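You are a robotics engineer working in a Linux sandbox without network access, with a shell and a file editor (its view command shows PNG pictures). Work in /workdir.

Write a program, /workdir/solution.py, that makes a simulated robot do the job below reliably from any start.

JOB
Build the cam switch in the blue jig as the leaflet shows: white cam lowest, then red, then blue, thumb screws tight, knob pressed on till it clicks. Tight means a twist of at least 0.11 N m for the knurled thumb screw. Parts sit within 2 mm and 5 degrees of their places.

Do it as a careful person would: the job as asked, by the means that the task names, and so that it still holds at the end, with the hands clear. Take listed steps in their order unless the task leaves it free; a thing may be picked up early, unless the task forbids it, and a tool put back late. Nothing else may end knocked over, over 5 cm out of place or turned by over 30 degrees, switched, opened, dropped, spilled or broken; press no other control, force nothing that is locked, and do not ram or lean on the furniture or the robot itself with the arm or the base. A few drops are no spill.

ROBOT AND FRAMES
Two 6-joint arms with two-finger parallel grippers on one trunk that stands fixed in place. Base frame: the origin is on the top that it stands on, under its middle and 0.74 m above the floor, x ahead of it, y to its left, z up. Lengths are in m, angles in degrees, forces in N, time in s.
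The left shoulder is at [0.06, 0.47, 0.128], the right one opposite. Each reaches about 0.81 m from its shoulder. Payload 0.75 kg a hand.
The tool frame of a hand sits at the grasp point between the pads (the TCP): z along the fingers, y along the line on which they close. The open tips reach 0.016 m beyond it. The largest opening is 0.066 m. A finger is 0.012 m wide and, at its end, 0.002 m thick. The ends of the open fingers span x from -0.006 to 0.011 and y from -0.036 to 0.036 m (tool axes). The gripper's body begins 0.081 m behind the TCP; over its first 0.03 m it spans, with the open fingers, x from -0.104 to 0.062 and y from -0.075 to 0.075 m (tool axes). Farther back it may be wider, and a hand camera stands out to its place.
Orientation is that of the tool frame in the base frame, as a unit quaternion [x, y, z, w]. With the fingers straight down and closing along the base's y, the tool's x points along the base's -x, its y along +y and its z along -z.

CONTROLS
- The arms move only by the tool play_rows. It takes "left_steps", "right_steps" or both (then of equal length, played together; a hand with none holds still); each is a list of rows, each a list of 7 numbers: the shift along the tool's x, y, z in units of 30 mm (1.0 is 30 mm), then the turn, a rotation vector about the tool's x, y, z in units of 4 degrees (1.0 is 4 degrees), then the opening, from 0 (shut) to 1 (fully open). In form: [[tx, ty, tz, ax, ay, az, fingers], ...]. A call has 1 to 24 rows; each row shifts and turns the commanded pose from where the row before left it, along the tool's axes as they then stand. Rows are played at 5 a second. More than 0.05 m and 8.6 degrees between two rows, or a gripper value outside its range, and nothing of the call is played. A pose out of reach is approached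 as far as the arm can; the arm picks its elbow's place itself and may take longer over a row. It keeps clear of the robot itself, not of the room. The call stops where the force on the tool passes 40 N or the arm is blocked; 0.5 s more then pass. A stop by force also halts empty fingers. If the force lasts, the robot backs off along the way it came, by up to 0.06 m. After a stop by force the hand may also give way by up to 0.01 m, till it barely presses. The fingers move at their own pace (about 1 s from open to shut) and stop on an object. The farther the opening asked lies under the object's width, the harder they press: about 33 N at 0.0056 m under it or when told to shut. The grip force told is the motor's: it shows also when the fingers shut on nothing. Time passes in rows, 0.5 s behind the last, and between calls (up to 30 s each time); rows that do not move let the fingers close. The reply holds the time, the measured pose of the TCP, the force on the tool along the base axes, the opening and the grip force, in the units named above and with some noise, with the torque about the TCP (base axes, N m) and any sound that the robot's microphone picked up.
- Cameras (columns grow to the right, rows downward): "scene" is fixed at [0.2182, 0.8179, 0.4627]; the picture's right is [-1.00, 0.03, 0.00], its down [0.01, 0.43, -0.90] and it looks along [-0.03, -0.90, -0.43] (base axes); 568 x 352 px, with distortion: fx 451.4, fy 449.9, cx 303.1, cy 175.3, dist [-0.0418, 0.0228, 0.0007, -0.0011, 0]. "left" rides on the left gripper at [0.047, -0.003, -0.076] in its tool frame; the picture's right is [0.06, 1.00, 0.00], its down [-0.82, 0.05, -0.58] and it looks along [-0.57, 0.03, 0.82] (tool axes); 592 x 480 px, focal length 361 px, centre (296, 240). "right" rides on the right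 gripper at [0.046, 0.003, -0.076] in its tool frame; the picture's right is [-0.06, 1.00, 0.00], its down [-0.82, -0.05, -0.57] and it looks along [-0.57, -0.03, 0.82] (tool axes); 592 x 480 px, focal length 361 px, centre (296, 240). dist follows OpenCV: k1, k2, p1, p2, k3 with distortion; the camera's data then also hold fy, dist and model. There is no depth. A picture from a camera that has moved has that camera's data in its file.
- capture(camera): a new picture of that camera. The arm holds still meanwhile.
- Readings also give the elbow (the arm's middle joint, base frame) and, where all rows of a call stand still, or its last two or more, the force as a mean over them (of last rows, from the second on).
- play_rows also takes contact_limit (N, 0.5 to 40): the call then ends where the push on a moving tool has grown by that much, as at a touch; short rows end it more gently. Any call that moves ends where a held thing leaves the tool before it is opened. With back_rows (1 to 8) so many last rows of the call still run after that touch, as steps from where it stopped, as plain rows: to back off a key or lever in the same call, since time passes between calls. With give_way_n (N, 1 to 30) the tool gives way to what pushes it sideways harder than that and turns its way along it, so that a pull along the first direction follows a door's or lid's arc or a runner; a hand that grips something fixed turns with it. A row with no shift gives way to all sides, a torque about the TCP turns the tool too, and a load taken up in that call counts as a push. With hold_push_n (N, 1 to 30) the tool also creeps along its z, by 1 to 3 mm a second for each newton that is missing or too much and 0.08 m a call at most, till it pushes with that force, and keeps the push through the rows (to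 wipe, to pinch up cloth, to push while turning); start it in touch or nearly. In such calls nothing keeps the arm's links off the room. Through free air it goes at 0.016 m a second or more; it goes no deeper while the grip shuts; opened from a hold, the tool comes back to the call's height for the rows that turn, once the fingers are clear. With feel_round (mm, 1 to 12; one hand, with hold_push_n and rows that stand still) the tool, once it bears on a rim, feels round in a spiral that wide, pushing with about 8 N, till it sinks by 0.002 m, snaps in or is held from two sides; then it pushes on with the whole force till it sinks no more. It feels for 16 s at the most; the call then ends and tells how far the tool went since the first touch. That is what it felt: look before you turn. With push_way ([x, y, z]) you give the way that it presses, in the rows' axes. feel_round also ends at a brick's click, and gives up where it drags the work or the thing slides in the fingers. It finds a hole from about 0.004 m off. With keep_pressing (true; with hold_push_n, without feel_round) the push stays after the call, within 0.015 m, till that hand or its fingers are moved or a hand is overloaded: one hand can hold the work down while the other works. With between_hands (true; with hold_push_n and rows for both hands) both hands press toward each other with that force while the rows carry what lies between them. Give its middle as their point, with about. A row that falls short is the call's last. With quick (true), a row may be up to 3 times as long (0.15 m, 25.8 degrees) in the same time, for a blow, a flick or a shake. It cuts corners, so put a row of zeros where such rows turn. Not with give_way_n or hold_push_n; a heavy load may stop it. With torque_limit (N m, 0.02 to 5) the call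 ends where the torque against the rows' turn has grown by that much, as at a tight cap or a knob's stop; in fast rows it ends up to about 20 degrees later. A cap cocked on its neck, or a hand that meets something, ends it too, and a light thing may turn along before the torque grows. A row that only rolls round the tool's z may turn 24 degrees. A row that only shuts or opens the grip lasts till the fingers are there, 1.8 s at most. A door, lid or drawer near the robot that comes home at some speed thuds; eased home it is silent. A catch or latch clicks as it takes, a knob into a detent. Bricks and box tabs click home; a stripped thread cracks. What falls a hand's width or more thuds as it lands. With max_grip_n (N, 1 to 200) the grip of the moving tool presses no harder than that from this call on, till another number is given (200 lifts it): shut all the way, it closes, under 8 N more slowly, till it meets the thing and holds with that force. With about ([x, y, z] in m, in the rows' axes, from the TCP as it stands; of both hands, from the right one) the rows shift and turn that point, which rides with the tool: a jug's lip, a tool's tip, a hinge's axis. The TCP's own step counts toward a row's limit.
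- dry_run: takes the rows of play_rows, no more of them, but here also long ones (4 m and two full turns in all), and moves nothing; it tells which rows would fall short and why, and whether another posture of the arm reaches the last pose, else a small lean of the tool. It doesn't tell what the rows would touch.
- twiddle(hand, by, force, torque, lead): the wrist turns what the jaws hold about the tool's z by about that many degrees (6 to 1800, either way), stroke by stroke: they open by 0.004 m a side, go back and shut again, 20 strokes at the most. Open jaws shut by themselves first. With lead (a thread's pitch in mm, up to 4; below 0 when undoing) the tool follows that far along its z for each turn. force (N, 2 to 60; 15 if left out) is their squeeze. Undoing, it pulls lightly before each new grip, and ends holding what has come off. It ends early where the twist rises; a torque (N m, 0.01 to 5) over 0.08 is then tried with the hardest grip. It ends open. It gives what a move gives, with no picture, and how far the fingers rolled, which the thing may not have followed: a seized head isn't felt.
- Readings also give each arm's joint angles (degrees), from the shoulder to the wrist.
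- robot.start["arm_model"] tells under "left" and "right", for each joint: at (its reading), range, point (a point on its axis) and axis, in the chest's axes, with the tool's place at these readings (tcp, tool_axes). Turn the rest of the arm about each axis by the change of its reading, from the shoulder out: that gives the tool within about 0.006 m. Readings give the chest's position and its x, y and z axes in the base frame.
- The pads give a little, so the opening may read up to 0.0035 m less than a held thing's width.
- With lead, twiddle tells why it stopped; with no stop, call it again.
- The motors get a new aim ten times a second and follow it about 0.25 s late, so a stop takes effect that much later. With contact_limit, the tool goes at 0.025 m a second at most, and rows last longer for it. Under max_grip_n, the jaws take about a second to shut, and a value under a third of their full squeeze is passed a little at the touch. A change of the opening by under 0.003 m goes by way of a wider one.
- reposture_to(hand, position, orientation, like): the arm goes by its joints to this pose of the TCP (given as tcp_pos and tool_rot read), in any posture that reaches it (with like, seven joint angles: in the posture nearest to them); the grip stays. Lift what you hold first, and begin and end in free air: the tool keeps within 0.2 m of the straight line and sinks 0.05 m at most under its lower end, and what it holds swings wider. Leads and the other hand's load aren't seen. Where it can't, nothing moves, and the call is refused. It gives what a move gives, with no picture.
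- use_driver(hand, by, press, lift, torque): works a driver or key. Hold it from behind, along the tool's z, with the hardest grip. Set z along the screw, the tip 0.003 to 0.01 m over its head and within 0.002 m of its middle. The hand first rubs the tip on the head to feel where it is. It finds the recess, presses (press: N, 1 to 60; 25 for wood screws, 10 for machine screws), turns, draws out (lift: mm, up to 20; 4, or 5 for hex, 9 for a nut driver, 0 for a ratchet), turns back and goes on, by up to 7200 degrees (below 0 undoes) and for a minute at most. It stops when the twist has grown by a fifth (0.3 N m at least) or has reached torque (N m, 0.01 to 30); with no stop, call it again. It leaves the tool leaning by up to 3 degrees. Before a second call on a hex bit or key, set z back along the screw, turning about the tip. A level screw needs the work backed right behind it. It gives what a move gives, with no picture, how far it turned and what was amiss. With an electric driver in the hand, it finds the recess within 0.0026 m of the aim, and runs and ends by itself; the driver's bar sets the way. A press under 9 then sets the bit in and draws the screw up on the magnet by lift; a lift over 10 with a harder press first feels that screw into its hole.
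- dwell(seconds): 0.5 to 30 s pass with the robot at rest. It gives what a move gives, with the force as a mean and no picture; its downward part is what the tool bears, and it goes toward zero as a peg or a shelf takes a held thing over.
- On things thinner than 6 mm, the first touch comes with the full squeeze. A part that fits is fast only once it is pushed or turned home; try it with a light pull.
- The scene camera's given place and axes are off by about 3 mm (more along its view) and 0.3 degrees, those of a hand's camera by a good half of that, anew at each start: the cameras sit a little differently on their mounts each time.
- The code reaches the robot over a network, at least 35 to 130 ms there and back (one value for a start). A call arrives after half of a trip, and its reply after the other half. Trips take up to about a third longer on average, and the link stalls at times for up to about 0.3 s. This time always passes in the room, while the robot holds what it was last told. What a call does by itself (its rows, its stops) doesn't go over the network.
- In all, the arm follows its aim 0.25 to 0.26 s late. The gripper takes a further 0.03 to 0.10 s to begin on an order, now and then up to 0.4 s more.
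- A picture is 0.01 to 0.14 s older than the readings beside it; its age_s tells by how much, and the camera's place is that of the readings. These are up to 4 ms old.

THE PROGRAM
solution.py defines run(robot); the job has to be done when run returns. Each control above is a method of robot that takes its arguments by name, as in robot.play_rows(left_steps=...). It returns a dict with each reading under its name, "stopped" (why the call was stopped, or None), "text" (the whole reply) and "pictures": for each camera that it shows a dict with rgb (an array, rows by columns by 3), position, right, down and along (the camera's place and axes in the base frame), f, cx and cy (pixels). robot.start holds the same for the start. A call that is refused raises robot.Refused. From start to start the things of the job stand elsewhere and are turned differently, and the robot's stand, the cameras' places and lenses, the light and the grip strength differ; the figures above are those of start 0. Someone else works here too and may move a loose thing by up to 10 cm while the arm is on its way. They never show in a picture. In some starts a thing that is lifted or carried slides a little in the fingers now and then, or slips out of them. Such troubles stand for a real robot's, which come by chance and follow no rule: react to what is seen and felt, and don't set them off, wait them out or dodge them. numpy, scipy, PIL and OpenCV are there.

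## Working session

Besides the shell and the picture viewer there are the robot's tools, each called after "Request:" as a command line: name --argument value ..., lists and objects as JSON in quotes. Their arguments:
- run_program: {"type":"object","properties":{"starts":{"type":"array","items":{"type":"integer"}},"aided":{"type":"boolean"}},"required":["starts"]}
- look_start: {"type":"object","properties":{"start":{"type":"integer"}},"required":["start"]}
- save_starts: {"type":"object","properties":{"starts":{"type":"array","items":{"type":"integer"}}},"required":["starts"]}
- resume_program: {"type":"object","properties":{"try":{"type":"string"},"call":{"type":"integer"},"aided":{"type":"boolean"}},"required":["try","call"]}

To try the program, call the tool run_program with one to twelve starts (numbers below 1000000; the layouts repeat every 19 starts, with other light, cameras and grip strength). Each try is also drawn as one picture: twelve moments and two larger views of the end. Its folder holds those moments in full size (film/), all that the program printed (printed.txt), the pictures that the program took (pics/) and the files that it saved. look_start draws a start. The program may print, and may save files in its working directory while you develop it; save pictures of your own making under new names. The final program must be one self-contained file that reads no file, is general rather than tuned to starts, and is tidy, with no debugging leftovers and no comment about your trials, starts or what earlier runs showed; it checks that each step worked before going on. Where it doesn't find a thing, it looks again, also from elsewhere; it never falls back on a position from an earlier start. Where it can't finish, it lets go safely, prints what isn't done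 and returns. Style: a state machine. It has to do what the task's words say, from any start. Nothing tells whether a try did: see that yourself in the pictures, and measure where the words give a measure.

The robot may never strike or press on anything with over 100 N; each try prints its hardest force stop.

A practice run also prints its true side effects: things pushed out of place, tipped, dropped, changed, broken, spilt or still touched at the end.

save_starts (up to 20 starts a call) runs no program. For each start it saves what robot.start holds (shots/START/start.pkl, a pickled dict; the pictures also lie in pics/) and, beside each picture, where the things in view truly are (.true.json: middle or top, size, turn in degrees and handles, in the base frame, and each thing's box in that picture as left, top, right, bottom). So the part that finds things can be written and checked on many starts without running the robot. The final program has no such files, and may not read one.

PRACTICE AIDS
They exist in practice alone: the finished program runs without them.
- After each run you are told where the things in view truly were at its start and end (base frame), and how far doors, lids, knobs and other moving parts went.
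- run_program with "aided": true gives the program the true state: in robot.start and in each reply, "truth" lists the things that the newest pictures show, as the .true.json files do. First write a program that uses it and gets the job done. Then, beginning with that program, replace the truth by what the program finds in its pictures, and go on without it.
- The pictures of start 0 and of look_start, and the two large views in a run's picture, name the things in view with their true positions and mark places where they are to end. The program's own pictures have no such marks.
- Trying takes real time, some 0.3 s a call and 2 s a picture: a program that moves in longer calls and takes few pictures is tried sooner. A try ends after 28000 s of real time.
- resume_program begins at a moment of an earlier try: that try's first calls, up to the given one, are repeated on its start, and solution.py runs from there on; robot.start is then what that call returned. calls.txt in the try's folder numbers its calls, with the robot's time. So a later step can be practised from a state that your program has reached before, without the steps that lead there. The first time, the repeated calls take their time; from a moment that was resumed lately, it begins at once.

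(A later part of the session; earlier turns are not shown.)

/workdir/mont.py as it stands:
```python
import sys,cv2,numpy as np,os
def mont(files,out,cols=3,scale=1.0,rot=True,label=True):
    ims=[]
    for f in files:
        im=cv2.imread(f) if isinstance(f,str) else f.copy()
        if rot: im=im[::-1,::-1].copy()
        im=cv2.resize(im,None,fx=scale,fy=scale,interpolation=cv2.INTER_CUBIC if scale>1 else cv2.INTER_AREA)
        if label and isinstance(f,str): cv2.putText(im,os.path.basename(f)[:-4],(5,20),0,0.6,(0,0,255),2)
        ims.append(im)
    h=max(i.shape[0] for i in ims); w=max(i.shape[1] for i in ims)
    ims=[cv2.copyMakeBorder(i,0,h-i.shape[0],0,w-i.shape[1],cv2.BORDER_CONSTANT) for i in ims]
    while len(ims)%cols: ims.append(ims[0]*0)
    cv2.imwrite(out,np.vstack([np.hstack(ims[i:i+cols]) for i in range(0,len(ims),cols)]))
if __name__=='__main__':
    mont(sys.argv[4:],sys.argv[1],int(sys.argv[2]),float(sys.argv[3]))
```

```bash
cd /workdir && cat src/arm.py src/room.py
```

```text
# ---------------------------------------------------------------- moving an arm

FULL_OPENING, TIP = 66.0, 17.0


class Link:
    """The robot, with its latest readings."""

    def __init__(self, robot):
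        self.robot, self.reading, self.sounds = robot, robot.start, ''

    def call(self, name, **arguments):
        reply = getattr(self.robot, name)(**arguments)
        if 'left_tcp_pos' in reply:
            self.reading = reply
        self.sounds += str(reply.get('heard') or '')
        return reply


class Arm:
    """One arm, steered by its joints so that their friction can be allowed for."""
    SAG = np.radians([0, 0.55, 0.25, 0, 0, 0])
    STICK = np.radians([0.2, 0.6, 0.35, 0.2, 0.25, 0.25])

    def __init__(self, link, hand):
        self.link, self.hand, self.side = link, hand, 1 if hand == 'left' else -1
        self.model = ArmModel(self.side)
        self.lags = np.array([self.SAG - self.STICK, self.SAG + self.STICK])
        self.aim, self.sure_of_aim, self.grip = self.told_tool(), False, FULL_OPENING
        self.mount = self.measure_mount(Picture(link.reading['pictures'][hand]))

    def reading(self, name):
        return self.link.reading[f'{self.hand}_{name}']

    def told_tool(self):
        return pose(1000 * np.array(self.reading('tcp_pos')), Rotation.from_quat(self.reading('tool_rot')).as_matrix())

    def opening(self):
        return 1000 * self.reading('gripper_width')

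    def joints(self):
        """The joint readings, sharpened by the finer reading of the tool's pose."""
        signs = np.array([-self.side, 1, 1, -self.side, 1, -self.side])
        joints = np.radians(self.reading('joint angles'))[[0, 1, 3, 4, 5, 6]] * signs
        told = self.told_tool()
        tool, points, axes = links(self.model.shoulder, joints)
        rows = np.vstack([np.cross(axes, tool[:3, 3] - points).T / 0.06, axes.T / 8e-4, np.eye(6) / 7e-4])
        misses = np.r_[(told - tool)[:3, 3] / 0.06, vector_of(told[:3, :3] @ tool[:3, :3].T) / 8e-4, np.zeros(6)]
        return joints + np.linalg.lstsq(rows, misses, rcond=None)[0]

    def tool(self):
        return self.model.tool(self.joints())

    def measure_mount(self, picture):
        """The camera's pose in the tool's frame, from where the fingers show in its picture."""
        fingers, guess = [(Fingers(self.opening()), np.eye(4))], inverse(picture.told) @ self.told_tool()
        start = slide(picture, fingers, guess, 20)[1]
        fit = fit_edges(picture, fingers, guess, np.array([1.2, 1.2, 2.2, 0.002, 0.002, 0.002]), (), (12, 8, 4, 2), start)
        note('mount', self.hand, fit.score, gap(guess, fit.place))  #dev
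        return inverse(fit.place if fit.score > 0.6 else guess)

    def look(self):
        data = self.link.call('capture', camera=self.hand)['pictures'][self.hand]
        view = View(data, self.model, self.joints(), self.mount, self.opening())
        note_view(self, view)  #dev
        return view

    def regain_aim(self):
        """Makes the commanded pose known again, after a call that moved it by itself."""
        self.aim = self.told_tool()
        try:
            self.link.call('reposture_to', hand=self.hand, position=self.reading('tcp_pos'), orientation=self.reading('tool_rot'))
            self.sure_of_aim = True
        except self.link.robot.Refused:
            self.sure_of_aim = False

    def rows(self, aims):
        rows, last = [], self.aim
        for aim in aims:
            step = gap(last, aim)
            rows.append(np.r_[step[:3] / 30, np.degrees(step[3:]) / 4, self.grip / FULL_OPENING].round(7).tolist())
            last = aim
        return rows

    def aims(self, commands, pace):
        """Commanded poses through these joint angles, at most pace mm apart."""
        aims, last = [], self.aim
        for command in commands:
            aim = links(self.model.shoulder, command)[0]
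            step = gap(last, aim)
            count = int(max(np.linalg.norm(step[:3]) / pace, np.degrees(np.linalg.norm(step[3:])) / 8.3)) + 1
            aims += [nudged(last, step * k / count) for k in range(1, count)] + [aim]
            last = aim
        return aims

    def play(self, aims, **options):
        """Plays commanded poses; tells whether they were all reached."""
        for first in range(0, len(aims), 24):
            part = aims[first:first + 24]
            reply = self.link.call('play_rows', **{f'{self.hand}_steps': self.rows(part)}, **options)
            self.aim = part[-1]
            if reply['stopped'] or any('reach' in key for key in reply):
                note('stopped', reply['stopped'], [reply[key] for key in reply if 'reach' in key])  #dev
                self.aim, self.sure_of_aim = self.told_tool(), False
                return False
        return True

    def command_for(self, joints, way):
        """The command that leaves each joint at its angle, when it comes from that way or stands still."""
        return joints - np.where(way > 0, self.lags[0], np.where(way < 0, self.lags[1], self.lags.mean(0)))

    def follow(self, path, pace=40, rest=0):
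        """Runs through joint angles in free air, and notes how far the joints trailed."""
        commands, ways, last = [], np.zeros(6), self.joints()
        for joints in path:
            moved = np.abs(joints - last) > self.STICK / 3
            ways, last = np.where(moved, np.sign(joints - last), ways), np.where(moved, joints, last)
            commands.append(self.command_for(joints, ways))
        before = self.joints()
        aims = self.aims(commands, pace)
        if not self.play(aims + aims[-1:] * rest):
            return False
        joints = self.joints()
        note('lag', self.hand, before, path[-1], commands[-1], joints, ways)  #dev
        for k in np.flatnonzero((ways != 0) & (np.abs(joints - before) > 2 * self.STICK) & self.sure_of_aim):
            lag = self.lags[int(ways[k] < 0)]
            lag[k] += 0.2 * np.clip(joints[k] - commands[-1][k] - lag[k], -self.STICK[k], self.STICK[k])
        band = np.maximum(self.lags[1] - self.lags[0], self.STICK)
        self.lags = self.lags.mean(0) + np.outer((-0.5, 0.5), band)
        return True

    def line(self, goal, spacing=15):
        """Joint angles along the straight line to a pose, or None where it leaves the arm's reach."""
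        start = self.tool()
        step = gap(start, goal)
        count = int(np.linalg.norm(step[:3]) / spacing) + 1
        path = [self.model.joints(nudged(start, step * k / count)) for k in range(1, count + 1)]
        return None if any(joints is None for joints in path) else path

    def move(self, goal, pace=20, rest=0):
        path = self.line(goal, pace - 3)
        return path is not None and self.follow(path, pace, rest)

    def allows(self, path):
        """Asks the robot whether it would follow these joint angles without meeting itself."""
        some = path[:-2:len(path) // 22 + 1] + path[-2:]
        rows = self.rows([links(self.model.shoulder, joints - self.lags.mean(0))[0] for joints in some])
        try:
            return 'fall short' not in self.link.call('dry_run', **{f'{self.hand}_steps': rows})['text']
        except self.link.robot.Refused:
            return False

        self.grip = min(opening, FULL_OPENING)
        return self.play([self.aim])

    def roll(self, angle, pace, **options):
        """Turns the last joint alone to an angle, by at most pace degrees a row."""
        turn = angle - joints_for(self.model.shoulder, self.aim)[5]
        count = int(np.degrees(abs(turn)) / pace) + 1
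        return self.play([nudged(self.aim, [0, 0, 0, 0, 0, turn * k / count]) for k in range(1, count + 1)], **options)

    def free_roll(self):
        """The angles between which the last joint may turn where the hand stands."""
        joints, ends = self.joints(), []
        for way in (-1, 1):
            turn = 0.0
            while abs(turn) < 2.1 and abs(joints[5] + turn + 0.25 * way) < 2.85 and self.allows(
                    [joints + np.eye(6)[5] * (turn + 0.35 * way)]):
                turn += 0.25 * way
            ends.append(joints[5] + turn)
        return ends

    def lowered(self, joints, height, held=np.eye(4)):
        """The joint angles with the shoulder alone turned till the held thing is at this height."""
        joints = joints.copy()
        for _ in range(3):
            tool, points, axes = self.model.links(joints)
            point = (tool @ held)[:3, 3]
            joints[1] += (height - point[2]) / np.cross(axes[1], point - points[1])[2]
        return joints

    def slant(self, tool):
        """How far the tool moves across its fingers for each mm that the shoulder lowers it."""
        joints = self.model.joints(tool)
        if joints is None:
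            return 0.0
        _, points, axes = self.model.links(joints)
        way = np.cross(axes[1], tool[:3, 3] - points[1])
        return abs(way @ tool[:3, 1] / way[2])

    def poise(self, goal, held, height):
        """Takes the held thing to this height over its goal, on the arc that the shoulder sweeps."""
        joints = self.model.joints(goal @ inverse(held))
        return joints is not None and self.move(self.model.tool(self.lowered(joints, goal[2, 3] + height, held)), 10, 1)

    def miss(self, goal, held):
        """How the held thing would lie off its goal if the shoulder lowered it there, and how joints change that."""
        tool, points, axes = self.model.links(self.lowered(self.joints(), goal[2, 3], held))
        thing = tool @ held
        miss = np.r_[(goal - thing)[:3, 3], vector_of(goal[:3, :3] @ thing[:3, :3].T)]
        return miss, np.vstack([np.cross(axes, thing[:3, 3] - points).T, axes.T])

    def settle(self, goal, held=np.eye(4), over=0.0, within=0.5, turn=0.5, lean=0.8, tries=8):
        """Brings the held thing, at least so far over its goal, onto the arc that the shoulder lowers it on."""
        pushed = np.zeros(6)
        for attempt in range(tries + 1):
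            miss, jacobian = self.miss(goal, held)
            level = (self.tool() @ held)[2, 3]
            note('settle', self.hand, attempt, miss, level - goal[2, 3])  #dev
            off, leaning = np.linalg.norm(miss[:2]), np.degrees(np.linalg.norm(miss[3:5]))
            if level < goal[2, 3] + over:
                level = goal[2, 3] + over + 3
            elif off < within and np.degrees(abs(miss[5])) < turn and leaning < 1.3 * lean:
                return True
            if attempt == tries:
                return False
            change = np.zeros(6)
            change[[1, 3, 4, 5]] = np.linalg.solve(jacobian[np.ix_([0, 1, 2, 5], [1, 3, 4, 5])], miss[[0, 1, 2, 5]])
            if np.degrees(np.linalg.norm((miss - jacobian @ change)[3:5])) > lean:
                change = np.linalg.solve(jacobian, miss)
            needed = np.abs(change) * np.linalg.norm(jacobian[:3], axis=0) > 0.55 * within
            needed[1], needed[5] = False, np.degrees(abs(change[5])) > 0.7 * turn
            joints, ways = self.joints(), np.sign(change) * needed
            target = self.lowered(joints + change * needed, level, held)
            target[1], ways[1] = (target[1], np.sign(target[1] - joints[1])) if abs(target[1] - joints[1]) > 0.004 else (joints[1], 0)
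            extra = (np.maximum(pushed * ways, 0) + 0.0008) * ways
            command = self.command_for(target, ways) + extra
            if not self.play(self.aims([command], 10)):
                return False
            note('step', self.hand, joints, target, command, self.joints(), ways)  #dev
            left = target - self.joints()
            stuck = left * ways > 0.5 * np.abs(target - joints)
            pushed = np.clip(extra + 0.25 * left, -0.012, 0.012) * stuck

    def sink(self, start, height, held=np.eye(4), arc=6, pace=4):
        """Lowers the held thing from these angles to a height: by the shoulder for arc mm, then straight down."""
        level = (self.model.tool(start) @ held)[2, 3]
        bent = self.lowered(start, max(height, level - arc), held)
        tool = self.model.tool(bent)
        joints = self.model.joints(pose((0, 0, height - (tool @ held)[2, 3])) @ tool)
        ways = np.sign(joints - bent) * (np.abs(joints - bent) > self.STICK / 2)
        ways[1] = 1
        commands = [self.command_for(joints, ways)]
        if (self.tool() @ held)[2, 3] > level - arc + 2 > height + 2:
            commands.insert(0, self.command_for(bent, np.eye(6)[1]))
        done = self.play(self.aims(commands, pace))
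        note('sink', self.hand, height, (self.tool() @ held)[:3, 3], self.reading('wrist_force'))  #dev
        return done

# ---------------------------------------------------------------- room for the hand

Grip = namedtuple('Grip', 'heading width tips leeway skew cost')
Hold = namedtuple('Hold', 'cost width span taking keeping makeshift')
TANG = [Grip(0, 7, 16.5, 4, 13, 0), Grip(90, 12, 16.5, 3, 0, 6)]
GRIPS = {
    'foot': [Grip(0, 58, 9, 10, 0, 0), Grip(90, 58, 9.5, 10, 0, 4)],
    'deck': [Grip(0, 58, 6, 10, 0, 0), Grip(90, 58, 6, 10, 0, 4)],
    'housing': [Grip(0, 58, 4, 10, 0, 0), Grip(90, 58, 4, 10, 0, 4)],
    'plate': [Grip(0, 58, 2.5, 10, 0, 0), Grip(90, 58, 2.5, 10, 0, 4)],
    'bridge': [Grip(0, 24, 6, 3.5, 0, 0), Grip(90, 10, 6, 9, 28, 4)],
    'white cam': TANG, 'red cam': TANG, 'blue cam': TANG,
    'star wheel': [Grip(0, 7, 31, 4, 13, 0), Grip(90, 12, 31, 3, 0, 6)],
    'dial ring': [Grip(heading, 41, 2.5, 0, 0, 0) for heading in range(0, 180, 15)],
    'knob': [Grip(90, 12.4, 14.5, 9, 25, 0), Grip(0, 40, 14.5, 0, 0, 8)],
    'screw': [Grip(heading, 15.6, 90, 0, 0, 0) for heading in range(0, 180, 30)],
}
ROUND = ('white cam', 'red cam', 'blue cam', 'star wheel', 'dial ring', 'screw')
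PAD_MIDDLE = 3.0


@lru_cache(maxsize=64)
def hand_points(opening):
    """Points on the outside of the fingers, the gripper's body and its cameras, in the tool's frame."""
    points, levels = [], (-60, -35, TIP)
    for z in np.linspace(TIP, -76, 20):
        x0, x1, y0, y1 = (np.interp(z, levels, ends) for ends in ((-30, -20, -3), (28, 20, 9), (4, 4, 0), (24, 22, 2)))
        points += [(x, s * (opening / 2 + y), z) for x in np.linspace(x0, x1, 4) for y in (y0, y1) for s in SIDES]
    for x0, x1, half, z in ((-25, 24, 76, -81), (30, 62, 10, -75), (-109, -60, 22, -93), (-109, -60, 22, -137)):
        points += [(x, y, z) for x in np.linspace(x0, x1, 6) for y in np.linspace(-half, half, half // 5 + 1)]
    return np.array(points)


def holding_at(point, heading, tilt, lean=0):
    """The tool's pose with the ends of its pads at a point."""
    tool = nudged(hanging(point, np.radians(heading)), [0, 0, 0, np.radians(lean), 0, 0])
    return nudged(tool, [0, 0, 0, 0, np.radians(tilt), 0]) @ pose((-PAD_MIDDLE, 0, 4 - TIP))


def pad_point(grip, heading, offset, tilt):
    """Where the pads' ends are when the fingertips reach down as far as the grip asks."""
    height = grip.tips + 4 * np.cos(np.radians(tilt)) + max(0.0, 6 * abs(np.sin(np.radians(tilt))) - 1.2)
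    return carry(upright((0, 0, 0), np.radians(heading)), (-offset, 0, height))


def span_of(name, tool):
    """How wide a part is between the fingers."""
    x, y, z = carry(inverse(tool), SHAPES[name].points).T
    return 2 * np.abs(y[(z < TIP + 1) & (np.abs(x - PAD_MIDDLE) < 7 + 0.3 * (TIP - z))]).max(initial=0)


@lru_cache(maxsize=None)
def holds_for(name):
    """Ways to hold a part. A skew one squares it as the fingers shut; a makeshift one only serves to move it."""
    holds = []
    for grip, flip in product(GRIPS[name], (0, 180)):
        heading, offsets = grip.heading + flip, sorted({0, grip.leeway, -grip.leeway})
        ways = [(offset, 0, 8 * bool(offset)) for offset in offsets]
        ways += [(0, side * grip.skew * share, 8 + 10 * share) for side in SIDES for share in (0.5, 1) if grip.skew * share > 10]
        for (offset, skew, cost), tilt in product(ways, (0, 8, -8, 15, -15, 30, -30, -45)[:7 if name in LARGE else 8]):
            point = pad_point(grip, heading, offset, tilt)
            holds.append(Hold(grip.cost + cost + abs(tilt) / 2, grip.width, grip.width + abs(skew) / 5,
                              holding_at(point, heading + skew, tilt), holding_at(point, heading, tilt), False))
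        if grip.width < 30 and name != 'screw':
            skews = np.linspace(-1, 1, 5) * (grip.skew + 15)
            for offset, skew, tilt, lean in product(offsets, skews, range(-42, 31, 7), (0, 8, -8, 15, -15)):
                tool = holding_at(pad_point(grip, heading, offset, tilt), heading + skew, tilt, lean)
                cost = 40 + 2 * bool(offset) + 4 * abs(skew) / skews[-1] + abs(tilt) / 10 + abs(lean) / 4
                holds.append(Hold(cost, grip.width, span_of(name, tool), tool, tool, True))
    return holds


class Obstacle:
    """An upright box, with rounded corners, from the table up."""

    def __init__(self, place, half, top, corner=0.0):
        self.back, self.half, self.top, self.corner = inverse(levelled(place)), np.array(half), top, corner

    def beside(self, points):
        out = np.abs(carry(self.back, points)[..., :2]) - self.half + self.corner
        return np.linalg.norm(np.maximum(out, 0), axis=-1) + np.minimum(out.max(-1), 0) - self.corner

    def distance(self, points):
        side, over = self.beside(points), points[..., 2] - self.top
        return (np.hypot(np.maximum(side, 0), np.maximum(over, 0)) + np.minimum(np.maximum(side, over), 0)).min(-1)

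    def rise(self, points, margin):
        """How far the points must be raised to pass over it."""
        return float(np.max(self.top + margin - points[self.beside(points) < margin, 2], initial=-1e3))


class Pole:
    """The mast's pole, which leans back."""
    FOOT, AXIS, RADIUS = np.array([32.5, 0, 0]), unit(np.array([-0.35, 0, 1])), 19

    def distance(self, points):
        return np.linalg.norm(np.cross(points - self.FOOT, self.AXIS), axis=-1).min(-1) - self.RADIUS


def obstacles_of(name, place):
    shape = SHAPES[name]
    if name == 'holder':
        return [Obstacle(place, shape.high[:2], 2.5, 3), Obstacle(place, (40.1, 17.9), 45, 4)]
    if name == 'screw':
        return [Obstacle(place @ pose((0, 0, 94)), (8, 8), place[2, 3] + 102, 8)]
    if name in ROUND:
        radius = shape.high[:2].max()
        return [Obstacle(place, (radius, radius), place[2, 3] + shape.high[2], radius)]
    return [Obstacle(place, shape.high[:2], place[2, 3] + shape.high[2], 5 if name == 'jig' else 2)]


class Ground:
    """Where the pictures showed bare table; whatever covers the rest, such as the leaflet, is given room."""
    CELL, CORNER = 5.0, np.array([-350.0, -700.0])

    def __init__(self):
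        self.grid = np.stack(np.meshgrid(np.arange(200), np.arange(280)), -1) * self.CELL + self.CORNER
        self.green, self.covered = np.zeros((2, 280, 200), bool)
        self.depth = np.zeros((280, 200), np.float32)

    def add(self, view, taken):
        seen = carry(inverse(view.camera()), np.dstack([self.grid, np.zeros((280, 200))]))
        pixels = view.project(seen)
        shown = view.shows(pixels) & (seen[..., 2] > 20)
        table, known = (view.sample(mask.astype(np.uint8), pixels) > 0 for mask in (view.colours['table'], taken))
        self.green |= shown & table
        self.covered |= shown & ~table & ~known
        strange = cv2.morphologyEx((self.covered & ~self.green).astype(np.uint8), cv2.MORPH_OPEN, np.ones((15, 15)))
        self.depth = cv2.distanceTransform(cv2.dilate(strange, np.ones((5, 5))), cv2.DIST_L2, 3) * self.CELL

    def is_bare(self, point):
        column, row = np.round((point[:2] - self.CORNER) / self.CELL).astype(int)
        return self.green[row - 8:row + 9, column - 8:column + 9].mean() > 0.95

    def intrusion(self, points):
        """How far points reach over covered table, allowing for a stand that leans back."""
        cells = np.clip(np.round((points[..., :2] - self.CORNER) / self.CELL).astype(int), 0, (199, 279))
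        return (self.depth[cells[..., 1], cells[..., 0]] - 0.25 * points[..., 2]).max(-1, initial=0)


BODY = [Pole()] + [Obstacle(pose((x, y, 0)), (radius, radius), top, radius) for x, y, radius, top in (
    (0, 0, 52, 52), (0, 0, 31, 98), (60, 470, 70, 200), (60, -470, 70, 200))]
TABLE = Obstacle(np.eye(4), (2000, 2000), 0)
OPEN_HAND = hand_points(FULL_OPENING)


def clearance(points, obstacles):
    return np.min([obstacle.distance(points) for obstacle in obstacles], 0, initial=999)


def detour(poses, ground, margin):
    """The poses shifted sideways, so that on the way the hand keeps off the robot's body and the covered table."""
    way = (poses[-1] - poses[0])[:3, 3] * (1, 1, 0)
    offsets = np.arange(-9, 10)
    shifts = np.outer(12 * offsets, np.cross(Z, unit(way)) if np.linalg.norm(way) > 30 else X)
    hands = np.array([carry(place, OPEN_HAND[::3]) for place in poses[1:]])[:, None] + shifts[:, None]
    costs = np.maximum(0, margin - clearance(hands, BODY)) + 2 * ground.intrusion(hands) + 0.1 * np.abs(offsets)
    total, sources = np.where(offsets == 0, 0, np.inf), []
    for row in costs:
        options = total + 3 * (offsets[:, None] - offsets) ** 2
        sources.append(options.argmin(1))
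        total = options.min(1) + row
    chosen = [len(offsets) // 2]
    for source in sources[::-1]:
        chosen.insert(0, source[chosen[0]])
    return [pose(shifts[k]) @ place for k, place in zip(chosen, poses)]


def routes(arm, goal, points, obstacles, ground):
    """Ever wider ways, as joint angles, that take the hand round the mast and over the obstacles to a pose."""
    start, first, last = arm.tool(), arm.joints(), arm.model.joints(goal)
    if last is None:
        return
    way = (goal - start)[:3, 3]
    shares = np.linspace(0, 1, int(max(np.linalg.norm(way) / 23, abs(last[5] - first[5]) / 0.13)) + 3)
    turns = [arm.model.tool(first + (last - first) * share)[:3, :3] for share in shares]
    spokes = [complex(*(end[:2, 3] - arm.model.shoulder[:2])) for end in (start, goal)]
    swing = (abs(spokes[0]) + (abs(spokes[1]) - abs(spokes[0])) * shares) * np.exp(
        1j * (np.angle(spokes[0]) + np.angle(spokes[1] / spokes[0]) * shares))
    track = np.c_[swing.real, swing.imag, start[2, 3] + way[2] * shares] + arm.model.shoulder * (1, 1, 0)
    for margin in (22, 45, 80):
        poses = detour([pose(point, turn) for point, turn in zip(track, turns)], ground, margin)
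        heights = np.array([place[2, 3] + max(obstacle.rise(carry(place, points), 16) for obstacle in obstacles + [TABLE])
                            for place in poses])
        heights = np.maximum(heights, min(start[2, 3], goal[2, 3]))
        heights[[0, -1]] = np.maximum(heights[[0, -1]], (start[2, 3], goal[2, 3]))
        apart = np.linalg.norm([[(a - b)[:2, 3] for a in poses] for b in poses], axis=2)
        heights = (heights - 0.8 * np.maximum(apart - 30, 0)).max(1)
        for place, height in zip(poses, heights):
            place[2, 3] = height
        corner = poses[:1] * 2 * int(heights[0] > start[2, 3] + 8)
        path = [arm.model.joints(place) for place in corner + poses[1:] + poses[-1:] * int(heights[-1] > goal[2, 3] + 8)]
        yield [joints for joints in path if joints is not None] + [last]
```

```bash
cd /workdir && cat src/geom.py src/track.py src/kin.py build.py ed.py
```

```text
import math
from collections import namedtuple
from functools import lru_cache
from itertools import chain, product

import cv2
import numpy as np
from scipy.spatial import cKDTree
from scipy.spatial.transform import Rotation

# ---------------------------------------------------------------- poses (mm, 4 x 4)


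def pose(position=(0, 0, 0), rotation=None):
    matrix = np.eye(4)
    matrix[:3, 3] = position
    if rotation is not None:
        matrix[:3, :3] = rotation
    return matrix


def rotation_of(vector):
    x, y, z = map(float, vector)
    angle = math.sqrt(x * x + y * y + z * z) + 1e-30
    cross = np.array([[0, -z, y], [z, 0, -x], [-y, x, 0]]) / angle
    return np.eye(3) + math.sin(angle) * cross + (1 - math.cos(angle)) * cross @ cross


def vector_of(rotation):
    return Rotation.from_matrix(rotation).as_rotvec()


def upright(position, yaw=0.0):
    return pose(position, rotation_of((0, 0, yaw)))


def inverse(matrix):
    back = matrix[:3, :3].T
    return pose(-back @ matrix[:3, 3], back)


def carry(matrix, points):
    return np.asarray(points, float) @ matrix[:3, :3].T + matrix[:3, 3]


def nudged(matrix, step):
    """The pose shifted and turned along its own axes."""
    return matrix @ pose(step[:3], rotation_of(step[3:]))


def gap(start, end):
    """The shift and turn from one pose to another, along the first one's axes."""
    between = inverse(start) @ end
    return np.r_[between[:3, 3], vector_of(between[:3, :3])]


def yaw_of(matrix):
    return np.arctan2(matrix[1, 0], matrix[0, 0])


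def levelled(matrix, height=0.0):
    return upright((matrix[0, 3], matrix[1, 3], height), yaw_of(matrix))


def wrap(angle, period=2 * np.pi):
    return (angle + period / 2) % period - period / 2


def unit(vectors):
    return vectors / np.maximum(np.linalg.norm(vectors, axis=-1, keepdims=True), 1e-12)


# ---------------------------------------------------------------- shapes


def box(half_x, half_y, cut=0.0):
    """A rectangle's outline; its corners may be cut, each by its own length."""
    corners = []
    for k, (sx, sy) in enumerate(((1, 1), (-1, 1), (-1, -1), (1, -1))):
        length = np.broadcast_to(cut, 4)[k]
        ends = [(sx * half_x, sy * (half_y - length)), (sx * (half_x - length), sy * half_y)]
        corners += ends[::sx * sy] if length else ends[:1]
    return np.array(corners, float)


def oval(a, b=None, turn=0.0):
    angles = np.arange(24) * np.pi / 12
    points = np.c_[a * np.cos(angles), (b or a) * np.sin(angles)]
    return points @ rotation_of((0, 0, np.radians(turn)))[:2, :2].T


class Block:
    """An outline swept through levels of (height, inset): a solid, a hole or, with one level, a mark."""

    def __init__(self, outline, levels, at=(0, 0), hole=False, faint=(), core=None):
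        along = unit(np.roll(outline, -1, 0) - outline)
        inward = np.c_[-along[:, 1], along[:, 0]]
        before = np.roll(inward, 1, 0)
        mitre = (inward + before) / (1 + (inward * before).sum(1))[:, None]
        self.rings = np.array([np.c_[outline + at + inset * mitre, np.full(len(outline), z)] for z, inset in levels])
        self.hole, self.faint, self.round = hole, faint, len(outline) >= 24
        rise = self.rings[1:] - self.rings[:-1]
        self.normals = unit(np.cross(np.c_[along, np.zeros(len(along))], rise))
        self.core = core

    def edges(self):
        """Rows of start, end, the two faces' normals, and whether it shows only as an outline."""
        up = np.tile([0.0, 0.0, 1.0], (self.rings.shape[1], 1))
        walls = list(-self.normals if self.hole else self.normals)
        faces = [up] + walls + [up] if self.hole or not walls else [-up] + walls + [up]
        rows = []
        for k, ring in enumerate(self.rings):
            if k not in self.faint:
                rows.append(np.c_[ring, np.roll(ring, -1, 0), faces[k], faces[k + 1], np.zeros(len(ring))])
        for k, wall in enumerate(walls):
            if self.rings[k + 1, 0, 2] - self.rings[k, 0, 2] > 2.5 and not (self.hole and self.round):
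                rows.append(np.c_[self.rings[k], self.rings[k + 1], wall, np.roll(wall, 1, 0),
                                  np.full(len(wall), self.round)])
        return np.vstack(rows) if rows else np.zeros((0, 13))

    def volumes(self):
        """Convex pieces, each as the planes that bound it."""
        if self.core is not None:
            return self.core.volumes()

        def piece(first, last):
            normals = self.normals[first:last].reshape(-1, 3)
            offsets = (normals * self.rings[first:last].reshape(-1, 3)).sum(1)
            caps = [[0, 0, -1, -self.rings[first, 0, 2]], [0, 0, 1, self.rings[last, 0, 2]]]
            return np.vstack([np.c_[normals, offsets], caps])

        count = len(self.normals)
        return [piece(k, k + 1) for k in range(count)] if self.hole else [piece(0, count)][:count]


def passage(planes, origins, rays, margin):
    """Where along each ray a convex piece begins and ends."""
    slope = planes[:, :3] @ rays.T + 1e-11
    cut = (planes[:, 3:] + margin - planes[:, :3] @ origins.T) / slope
    return np.where(slope < 0, cut, 0.0).max(0), np.where(slope > 0, cut, 1.0).min(0)


class Shape:
    """A part's blocks, with points along its edges."""

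    def __init__(self, blocks, spacing=1.5):
        self.solids = [v for b in blocks if not b.hole for v in b.volumes()]
        self.holes = [v for b in blocks if b.hole for v in b.volumes()]
        corners = np.vstack([b.rings.reshape(-1, 3) for b in blocks])
        self.low, self.high = corners.min(0), corners.max(0)
        self.bounds = np.c_[np.vstack([np.eye(3), -np.eye(3)]), np.r_[self.high, -self.low]]
        edges = np.vstack([b.edges() for b in blocks])
        lengths = np.linalg.norm(edges[:, 3:6] - edges[:, :3], axis=1)
        counts = np.maximum(1, np.round(lengths / spacing)).astype(int)
        share = np.concatenate([(np.arange(n) + 0.5) / n for n in counts])[:, None]
        rows = np.repeat(edges, counts, 0)
        self.points = rows[:, :3] * (1 - share) + rows[:, 3:6] * share
        self.tangents = unit(rows[:, 3:6] - rows[:, :3])
        self.weights = np.repeat(np.minimum(1, lengths / counts / spacing), counts)
        self.faces = rows[:, 6:12].reshape(-1, 2, 3)
        self.limb = rows[:, 12] > 0

    def hides(self, points, eye):
        """Which points it hides from the eye (both in its own frame)."""
        hidden = np.zeros(len(points), bool)
        begin, end = passage(self.bounds, points, eye - points, 0.0)
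        near = np.flatnonzero(begin < end)
        if not len(near):
            return hidden
        origins, rays = points[near], eye - points[near]
        voids = [passage(planes, origins, rays, 0.08) for planes in self.holes]
        for planes in self.solids:
            begin, end = passage(planes, origins, rays, -0.04)
            for _ in range(3):
                for first, last in voids:
                    begin = np.where((first <= begin) & (last > begin), last, begin)
            hidden[near[begin < end]] = True
        return hidden

    def facing(self, eye):
        """The numbers of the edge points that show toward the eye."""
        cosines = np.einsum('nkj,nj->nk', self.faces, unit(eye - self.points))
        front = np.flatnonzero(np.where(self.limb, cosines.prod(1) < 0, cosines.max(1) > 0.03))
        return front[~self.hides(self.points[front], eye)]

# ---------------------------------------------------------------- pictures

MARGIN = 80


class Picture:
    """One camera picture; poses given to it are in the camera's frame."""

    def __init__(self, data):
        self.rgb = np.ascontiguousarray(data['rgb'][..., :3])
        self.tone = cv2.GaussianBlur(self.rgb.astype(np.float32), (0, 0), 0.5)
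        self.focal = float(data['f'])
        self.centre = np.array([data['cx'], data['cy']], float) - 0.5
        self.size = np.array(self.rgb.shape[1::-1])
        axes = np.array([data['right'], data['down'], data['along']], float).T
        self.told = pose(1000 * np.array(data['position'], float), Rotation.from_matrix(axes).as_matrix())
        self.free = np.ones(self.rgb.shape[:2], bool)

    def project(self, points):
        return self.centre + self.focal * points[..., :2] / np.maximum(points[..., 2:], 1.0)

    def rays(self, pixels):
        flat = (np.asarray(pixels, float) - self.centre) / self.focal
        return np.concatenate([flat, np.ones(flat.shape[:-1] + (1,))], -1)

    def shows(self, pixels, border=3):
        inside = ((pixels >= border) & (pixels < self.size - border - 1)).all(-1)
        index = np.clip(np.round(pixels), 0, self.size - 1).astype(int)
        return inside & self.free[index[..., 1], index[..., 0]]

    def sample(self, image, pixels):
        grid = np.ascontiguousarray(pixels.reshape(len(pixels), -1, 2), np.float32)
        values = cv2.remap(image, grid, None, cv2.INTER_LINEAR, borderMode=cv2.BORDER_REPLICATE)
        return values.reshape(pixels.shape[:-1] + image.shape[2:])

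    def crossings(self, pixels, normals, reach):
        """Offsets and strengths of the changes of colour along each normal."""
        steps = np.arange(-reach - 1.5, reach + 1.6, 0.5)
        sideways = normals[:, ::-1] * (-1, 1)
        grid = (pixels[:, None, None] + steps[:, None, None] * normals[:, None, None]
                + np.array([-1.2, 0, 1.2])[:, None] * sideways[:, None, None])
        profile = self.sample(self.tone, grid).mean(2)
        slope = np.sqrt(((profile[:, 3:] - profile[:, :-3]) ** 2).mean(2)) / 1.5
        left, middle, right = slope[:, :-2], slope[:, 1:-1], slope[:, 2:]
        gain = 8 / np.sqrt(profile[:, 2:-3].mean(2) + 8)
        peak = (middle >= left) & (middle > right) & (middle * gain > 1.5)
        offsets = steps[1:-4] + 0.75 + 0.25 * (left - right) / np.minimum(left - 2 * middle + right, -1e-6) * peak
        strengths = np.where(peak, middle * gain, 0.0)
        best = np.argsort(-strengths, 1)[:, :4]
        return np.take_along_axis(offsets, best, 1), np.take_along_axis(strengths, best, 1)


def visible_edges(picture, members, place, blockers=()):
    """Points, tangents and weights of the edges in view of a group of (shape, pose in the group)."""
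    found = []
    placed = [(shape, place @ own) for shape, own in members]
    for (shape, own), (_, seen) in zip(members, placed):
        index = shape.facing(inverse(seen)[:3, 3])
        points = carry(seen, shape.points[index])
        keep = picture.shows(picture.project(points)) & (points[:, 2] > 10)
        index, points = index[keep], points[keep]
        for other, there in placed + list(blockers):
            if there is not seen and len(index):
                back = inverse(there)
                keep = ~other.hides(carry(back, points), back[:3, 3])
                index, points = index[keep], points[keep]
        found.append(np.c_[carry(own, shape.points[index]), shape.tangents[index] @ own[:3, :3].T,
                           shape.weights[index]])
    found = np.vstack(found)
    return found[:, :3], found[:, 3:6], found[:, 6]


def edge_normals(picture, place, points, tangents):
    pixels = picture.project(carry(place, points))
    along = picture.project(carry(place, points + 0.1 * tangents)) - pixels
    return pixels, unit(along)[:, ::-1] * (-1, 1)


def edge_jacobian(picture, place, points, normals):
    """How far each edge point moves along its normal for a nudge of the pose."""
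    seen = carry(place, points)
    depth = seen[:, 2:]
    pull = np.c_[normals, -(normals * seen[:, :2]).sum(1, keepdims=True) / depth] * picture.focal / depth
    pull = pull @ place[:3, :3]
    return np.c_[pull, np.cross(points, pull)]


class Fit:
    """A pose found in a picture, how sure it is, and the share of the expected edges that were there."""

    def __init__(self, place, information, score, count):
        self.place, self.information, self.score, self.count = place, information, score, count


def fit_edges(picture, members, guess, spread, blockers=(), reaches=(8, 4, 2), start=None):
    """Moves a guessed pose till the group's edges lie on the picture's; spread is how far it may be off."""
    prior = np.diag(1 / np.square(spread)) if np.ndim(spread) == 1 else spread
    place, information, score = guess if start is None else start, prior, 0.0
    for stage, reach in enumerate(reaches):
        if stage in (0, len(reaches) - 1):
            points, tangents, weights = visible_edges(picture, members, place, blockers)
        if len(points) < 8:
            return Fit(place, prior, 0.0, 0)
        pixels, normals = edge_normals(picture, place, points, tangents)
        offsets, strengths = picture.crossings(pixels, normals, reach)
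        clear = strengths / (strengths + 6)
        for width in np.geomspace(reach / 1.5, max(0.5, reach / 4), 5):
            moved = ((picture.project(carry(place, points)) - pixels) * normals).sum(1)
            misses = offsets - moved[:, None]
            liking = clear * np.exp(-0.5 * (misses / width) ** 2)
            total = liking.sum(1)
            miss = (liking * misses).sum(1) / (total + 1e-9)
            trust = weights * total / (total + 0.15) / max(1.0, width) ** 2
            jacobian = edge_jacobian(picture, place, points, normals)
            information = jacobian.T @ (jacobian * trust[:, None]) + prior
            place = nudged(place, np.linalg.solve(information, jacobian.T @ (trust * miss) - prior @ gap(guess, place)))
        hit = (np.minimum(1, strengths / 5) * np.exp(-0.5 * (misses / 0.8) ** 2)).max(1)
        score = float(hit @ weights / weights.sum())
    return Fit(place, information, score, float(weights.sum()))


def best_of(fits):
    return max(fits, key=lambda fit: fit.score)


def polished(picture, members, guess, spread, fit, blockers=()):
    """Tries to better a fit from poses tipped a little each way."""
    for _ in range(3):
        better = best_of(fit_edges(picture, members, guess, spread, blockers, (8, 4, 2), nudged(fit.place, [0, 0, 0, a, b, 0]))
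                         for a, b in ((0, 0), (0.06, 0), (-0.06, 0), (0, 0.06), (0, -0.06)))
        if better.score < fit.score + 0.01:
            break
        fit = better
    return fit


@lru_cache(maxsize=1)
def slopes_of(picture):
    """For eight directions, how sharply the colour changes along it, near each pixel."""
    dx = cv2.Sobel(picture.tone, cv2.CV_32F, 1, 0, scale=1 / 8)
    dy = cv2.Sobel(picture.tone, cv2.CV_32F, 0, 1, scale=1 / 8)
    xx, xy, yy = (dx * dx).mean(2), (dx * dy).mean(2), (dy * dy).mean(2)
    size, direction = np.sqrt(xx + yy), 0.5 * np.arctan2(2 * xy, xx - yy)
    size = np.clip((size * 8 / np.sqrt(picture.tone.mean(2) + 8) - 1) / 5, 0, 1) * picture.free
    layers = [np.square(np.square(np.square(np.cos(direction - k * np.pi / 8)))) * size for k in range(8)]
    layers = [cv2.GaussianBlur(cv2.dilate(layer.astype(np.float32), np.ones((3, 3))), (0, 0), 0.8) for layer in layers]
    return np.pad(layers, ((0, 0), (MARGIN, MARGIN), (MARGIN, MARGIN)))


def slide(picture, members, place, radius, blockers=()):
    """The best shift of a group's edges across the picture: its score and the pose turned about the camera."""
    points, tangents, weights = visible_edges(picture, members, place, blockers)
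    if len(points) < 8:
        return 0.0, place
    some = slice(None, None, max(1, len(points) // 150))
    pixels, normals = edge_normals(picture, place, points[some], tangents[some])
    bins = np.round(np.arctan2(normals[:, 1], normals[:, 0]) * 8 / np.pi).astype(int) % 8
    slopes, radius = slopes_of(picture), min(radius, MARGIN)
    votes = np.zeros((2 * radius + 1, 2 * radius + 1), np.float32)
    for (u, v), k, weight in zip(np.round(pixels).astype(int) + MARGIN - radius, bins, weights[some]):
        votes += weight * slopes[k, v:v + 2 * radius + 1, u:u + 2 * radius + 1]
    shift = np.array(np.unravel_index(votes.argmax(), votes.shape))[::-1] - radius
    before, after = unit(picture.rays([pixels.mean(0), pixels.mean(0) + shift]))
    return votes.max() / weights[some].sum(), pose(rotation=rotation_of(np.cross(before, after))) @ place

# ---------------------------------------------------------------- arm geometry

UPPER_ARM, UPPER_ARM_BEND, FOREARM, HAND = 305.85, np.arctan2(59.55, 300), 300.0, 199.8
JOINT_LOW = np.radians([-172, -100, 14, -172, 8, -172])
JOINT_HIGH = np.radians([172, 68, 175, 172, 123, 172])
X, Y, Z = np.eye(3)


def hanging(position, heading):
    """The tool with its fingers down and its camera looking toward the heading."""
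    return pose(position, rotation_of(Z * heading) @ np.diag([-1.0, 1.0, -1.0]))


def links(shoulder, joints):
    """The tool's pose, and each joint's point and axis."""
    waist = rotation_of(Z * joints[0])
    elbow = shoulder + waist @ rotation_of(Y * (joints[1] + UPPER_ARM_BEND)) @ Z * UPPER_ARM
    forearm = waist @ rotation_of(Y * (joints[1] + joints[2]))
    wrist = elbow + forearm @ Z * FOREARM
    rolled = forearm @ rotation_of(Z * joints[3])
    tool = rolled @ rotation_of(Y * joints[4]) @ rotation_of(Z * joints[5])
    points = np.array([shoulder, shoulder, elbow, wrist, wrist, wrist])
    axes = np.array([Z, waist @ Y, waist @ Y, forearm @ Z, rolled @ Y, tool @ Z])
    return pose(wrist + tool @ Z * HAND, tool), points, axes


def joints_for(shoulder, tool):
    """The joint angles that give this pose with the elbow up, or None beyond the arm's length."""
    wrist = tool[:3, 3] - tool[:3, 2] * HAND - shoulder
    cosine = (wrist @ wrist - UPPER_ARM ** 2 - FOREARM ** 2) / (2 * UPPER_ARM * FOREARM)
    if abs(cosine) > 1:
        return None
    bend = np.arccos(cosine)
    waist = np.arctan2(wrist[1], wrist[0])
    lean = np.arctan2(np.hypot(*wrist[:2]), wrist[2]) - np.arctan2(FOREARM * np.sin(bend), UPPER_ARM + FOREARM * cosine)
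    rest = (rotation_of(Z * waist) @ rotation_of(Y * (lean + bend))).T @ tool[:3, :3]
    return np.array([waist, lean - UPPER_ARM_BEND, bend + UPPER_ARM_BEND, np.arctan2(rest[1, 2], rest[0, 2]),
                     np.arccos(np.clip(rest[2, 2], -1, 1)), np.arctan2(rest[2, 1], -rest[2, 0])])
"""build.py final | build.py LIMIT [resume RUN STEP] [extra code...]"""
import sys,pickle,base64,zlib
P=['geom','kin','model','track','parts','find','arm','room','bench','job']
s=''.join(open(f'/workdir/src/{p}.py').read() for p in P); A=sys.argv[1:]
if A[0]=='final':
    s=''.join(l for l in s.splitlines(True) if not l.rstrip().endswith('#dev'))
else:
    s+=open('/workdir/src/devtools.py').read()+f'LIMIT={A[0]}\n'
    if A[1:2]==['resume']:
        N,C=pickle.load(open(f'/workdir/runs/{A[2]}/notes.pkl','rb')); n=[n for n in N if n[3]=='saved' and n[1]==int(A[3])][0]
        s+=f"import base64,zlib\nSAVED=pickle.loads(zlib.decompress(base64.b64decode({base64.b64encode(zlib.compress(pickle.dumps(n[4])))!r})))\n"; print('resume at call',n[2],C[n[2]-1][0]); A=A[3:]
    s+='\n'.join(A[1:])+'\n'
open('/workdir/solution.py','w').write(s); compile(s,'solution.py','exec'); print(len(s.splitlines()),'lines')

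import symtable,builtins,ast
top=symtable.symtable(s,'s','exec'); known={x.get_name() for x in top.get_symbols() if x.is_assigned() or x.is_imported() or x.is_namespace()}|set(dir(builtins))
def walk(t):
    for x in t.get_symbols():
        if x.is_referenced() and x.is_global() and x.get_name() not in known: print('UNDEFINED',x.get_name(),'in',t.get_name())
    for c in t.get_children(): walk(c)
walk(top)
T=ast.parse(s); have={n.name for n in ast.walk(T) if isinstance(n,ast.FunctionDef)}|{n.attr for n in ast.walk(T) if isinstance(n,ast.Attribute) and isinstance(n.ctx,ast.Store)}|{n.id for n in ast.walk(T) if isinstance(n,ast.Name) and isinstance(n.ctx,ast.Store)}
for n in ast.walk(T):
    if isinstance(n,ast.Attribute) and ast.unparse(n.value) in ('self','arm','self.bench','self.plan.arm','plan.arm','view') and n.attr not in have|{'arm','number'}: print('NO ATTR',ast.unparse(n))
def sub(f,a,b):
    f='/workdir/src/'+f+'.py'; s=open(f).read(); assert a in s,(f,a[:70]); assert s.count(a)==1,('many',a[:70]); open(f,'w').write(s.replace(a,b))
def cut(f,a,b,new):
    """replace from marker a up to (not including) marker b"""
    f='/workdir/src/'+f+'.py'; s=open(f).read(); i=s.index(a); j=s.index(b,i+1) if b else len(s); open(f,'w').write(s[:i]+new+s[j:])
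```

```bash
cd /workdir && export OMP_NUM_THREADS=1 && cat an.py | head -80 && cat odd.py && cat sk.py && ls runs
```

```text
"""an.py RUN [steps a-b] [-v]: timeline.   show(): overlays"""
import pickle,sys,glob,json,os
for f_ in ('geom','kin','model','track','parts','find','arm','room','bench','job'): exec(open(f'/workdir/src/{f_}.py').read())
s_=open('/workdir/pmodels.py').read(); exec(s_[s_.index('def loadpic'):])
from mont import mont
np.set_printoptions(linewidth=220,suppress=True,precision=1)
I=np.eye(4)
def note(*a): pass
def note_fit(*a): pass
def dq(s): return np.r_[s[:3],np.degrees(s[3:])]
def load(run): return pickle.load(open(f'/workdir/runs/{run}/notes.pkl','rb'))
def pic_file(run,N,number):
    fs=sorted((f for f in glob.glob(f'/workdir/runs/{run}/pics/*.png') if not os.path.basename(f).startswith('000')),key=lambda f:int(os.path.basename(f).split('_')[0]))
    return fs[[n[2] for n in N if n[3] in('view','extra')].index(number)]
def view_of(run,N,number):
    e=[n for n in N if n[3]=='view' and n[2]==number][0]; hand,q,M,op,err,f=e[4:10]
    m=ArmModel(1 if hand=='left' else -1); m.errors=err; fn=pic_file(run,N,number)
    d=json.load(open(fn[:-4]+'.json')); d['rgb']=cv2.imread(fn)[...,::-1]; v=View(d,m,q,M,op); v.number=number; return v
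def render(run,N,number,out=480,full=False,only=None,w=None):
    v=view_of(run,N,number); F=[n for n in N if n[3]=='fit' and n[5]==number and (only is None or n[4] in only)]; px=[]; c=np.array([296,240.]); ww=592
    for n in F:
        p,t,_=visible_edges(v,[(SHAPES[a],b) for a,b in n[6]],n[7],[(SHAPES[a],b) for a,b in n[10]]); px.append(v.project(carry(n[7],p)))
        if n[4] in ('held','placed','screw') and len(p) and not full: c=(px[-1].min(0)+px[-1].max(0))/2; ww=w or max(220,(px[-1].max(0)-px[-1].min(0)).max()+60)
    s=-out/ww; M=np.array([[s,0,out/2-s*c[0]],[0,s,out/2-s*c[1]]])
    im=cv2.warpAffine(v.rgb[...,::-1],M,(out,out),flags=cv2.INTER_CUBIC); im=(255*(im/255.)**0.7).astype(np.uint8)
    for n,p in zip(F,px):
        col={'held':(255,0,255),'placed':(255,0,255),'stack':(0,255,255)}.get(n[4],(0,128,255))
        for q in (p*s+M[:,2])[::1 if ww<400 else 2]: cv2.circle(im,(int(q[0]*16),int(q[1]*16)),10,col,-1,cv2.LINE_AA,4)
    cv2.putText(im,f'{run[4:]} #{number} '+' '.join(f'{n[4][:5]} {n[8]:.2f}' for n in F[:3]),(4,16),0,.5,(0,0,255),1,cv2.LINE_AA)
    return im
def timeline(run,lo=0,hi=99,verbose=False):
    N,C=load(run); line=''
    for n in N:
        st,k,c,w=n[:4]; a=n[4:]
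        if not lo<=k<=hi: continue
        if w=='state': print(line); line=f'[{k} {st} t{a[0]:.0f} c{c}]'
        elif w=='fit':
            if a[0] in ('held','stack','placed','screw'): line+=f' #{a[1]}{a[0]} {a[4]:.2f}/{a[5]:.0f}'+(f'{dq(a[7])}' if a[0]!='stack' or verbose else '')
        elif w=='plan': line+=f' cost {a[0]:.1f} {a[1]} {a[2]} at {a[3][:2,3].round()} tilt {np.degrees(np.arccos(-a[4][2,2])):.0f} w{a[5]} o{a[6]}'
        elif w=='settle':
            line+=f' s{a[1]}{dq(a[2]) if verbose else round(float(np.linalg.norm(a[2][:2])),1)}' if verbose else f' s{np.linalg.norm(a[2][:2]):.1f}'+(f'@{a[3]:.0f}' if len(a)>3 and a[1]==0 else '')
        elif w=='align': line+=f' AL{dq(a[0])}'
        elif w=='sink': line+=f' sink{a[1]:.1f}>{a[2][2]:.1f}F{a[3][2]:.0f}'
        elif w=='grip': line+=f' grip {a[0]:.1f} {a[1]} {dq(a[2])}'
        elif w=='keyed': line+=f' key{np.round(np.array(a[1])*100)}'
        elif w in ('view','lag','step','map','saved'): pass
        elif w=='mount': line+=f' mount {a[1]:.2f}{dq(a[2])[:3]}'
        else: line+=f' {w} '+' '.join(f'{x:.1f}' if isinstance(x,float) else str(x) for x in a)
    print(line)
if __name__=='__main__':
    r=(sys.argv[2] if len(sys.argv)>2 else '0-99').split('-'); timeline(sys.argv[1],int(r[0]),int(r[-1]),'-v' in sys.argv)
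def crop(v,members,place,out=260,w=None,text='',blockers=()):
    p,_,_=visible_edges(v,members,place,blockers); px=v.project(carry(place,p))
    c=(px.min(0)+px.max(0))/2 if len(p) else v.project(place[:3,3]); ww=w or (px.max(0)-px.min(0)).max()+50; s=-out/ww
    M=np.array([[s,0,out/2-s*c[0]],[0,s,out/2-s*c[1]]]); im=cv2.warpAffine(v.rgb[...,::-1],M,(out,out),flags=cv2.INTER_CUBIC)
    for q in px*s+M[:,2]: cv2.circle(im,(int(q[0]*16),int(q[1]*16)),14,(255,0,255),-1,cv2.LINE_AA,4)
    cv2.putText(im,text,(3,14),0,.45,(0,0,255),1,cv2.LINE_AA); return im
def sheet(ims,cols,f='v/a.png'):
    ims=list(ims)+[0*ims[0]]*(-len(ims)%cols); cv2.imwrite(f,np.vstack([np.hstack(ims[i:i+cols]) for i in range(0,len(ims),cols)]))
"""odd.py RUN: anything off the straight path"""
from an import *
for r in sorted(glob.glob(f'runs/{sys.argv[1]}_start*/notes.pkl')):
    r=r.split('/')[1]; N,C=load(r); out=[]; S=[n for n in N if n[3]=='state']
    for a,b in zip(S,S[1:]):
        if b[0] in('mend','let_go','seek','set_down','give_up') or (b[0]=='choose' and a[0] not in('check','calibrate','let_go','seek','mend','set_down')) or (a[0],b[0]) in(('insert','align'),('tighten','reach_head'),('reach_head','reach_head'),('check','reach_head')) or (a[0]=='check' and b[0]=='choose' and a[1]==b[1]):
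            out.append(f'{b[1]}:{a[0][:4]}>{b[0][:4]}')
    for n in N:
        if n[3]=='stopped' and n[0]!='tighten': out.append(f'[{n[1]} {n[0]} c{n[2]} {str(n[4])[-150:-50] if "held" not in str(n[4]) else "held left"}]')
        if n[3] in('refused','error'): out.append(f'[{n[3]} {n[4][-200:]}]')
        if n[3]=='doubt' and np.linalg.norm(n[6][:3])>1.5 and n[5]>n[4]: out.append(f'{n[1]}slid{dq(n[6])[[0,2,4]]}')
    F=max((np.linalg.norm(c[2][h+'_wrist_force']),i) for i,c in enumerate(C) if c[2] and 'left_wrist_force' in c[2] for h in('left','right'))
    print(r[9:],f'F{F[0]:.0f}@{[n for n in S if n[2]<=F[1]][-1][:2]}',' '.join(out))
from an import *
for r in sorted(glob.glob(f'runs/{sys.argv[1]}_start*/notes.pkl')):
    N,C=load(r.split('/')[1]); line='';cur=None
    def scr(R,hand):
        T=[t for t in R.get('truth',[]) if 'screw' in t['name'] and np.hypot(*(np.array(t['centre'][:2])-R[hand+'_tcp_pos'][:2]))<0.028]
        return T[0] if T else None
    tot={0:0,1:0}
    for n in [n for n in N if n[3]=='stroke']:
        hand=[h for h in('left','right') if h+'_steps' in C[n[2]-1][1]][0]; R=C[n[2]-1][2]
        if cur!=n[11]: cur=n[11]; line+=f'\n  {"AB"[cur]} {hand}'; last=None
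        k=n[2]-2
        while C[k][1].get('max_grip_n') is None: k-=1
        a,b=scr(C[k][2],hand),scr(R,hand); d='-'
        if a and b:
            d=(a['yaw']-b['yaw']+30)%360-30
            if last is not None and abs((last-a['yaw']+180)%360-180)>6: line+=f' <{(last-a["yaw"]+180)%360-180:.0f}>'
            last=b['yaw']; tot[cur]+=d; d=f'{d:.0f}'
        line+=f' {"t" if n[5]<0.15 else "s" if n[4]<21 else "H"}{n[6]:.0f}:{100*n[9]:.0f}{"T" if "orque" in str(R["stopped"]) else "!" if R["stopped"] else ""}/{d}'
    if line: print(r[5:-10],tot,line)
002_start1
003_start10
004_start10
005_start0
005_start10
006_start0
007_start10
008_start10
009_start0
009_start1
009_start10
009_start11
009_start13
009_start2
009_start3
009_start4
009_start5
009_start6
009_start7
009_start8
010_start0
011_start0
012_start3
013_start0
013_start12
013_start14
013_start18
013_start3
013_start9
014_start0
014_start12
014_start14
014_start18
014_start3
014_start9
015_start13
015_start4
015_start9
016_start0
016_start12
016_start14
016_start15
016_start16
016_start3
017_start0
017_start12
017_start14
017_start16
017_start3
017_start5
018_start0
018_start12
018_start16
018_start3
018_start5
019_start5
020_start10
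020_start13
020_start4
020_start9
021_start0
021_start10
021_start12
021_start13
021_start14
021_start15
021_start17
021_start18
021_start3
021_start4
021_start6
021_start9
022_start20
022_start21
022_start23
022_start24
022_start25
022_start26
022_start27
022_start30
022_start32
022_start34
022_start35
022_start36
023_start38
023_start41
023_start42
023_start44
023_start46
023_start47
023_start49
023_start50
023_start52
023_start53
023_start54
023_start55
```

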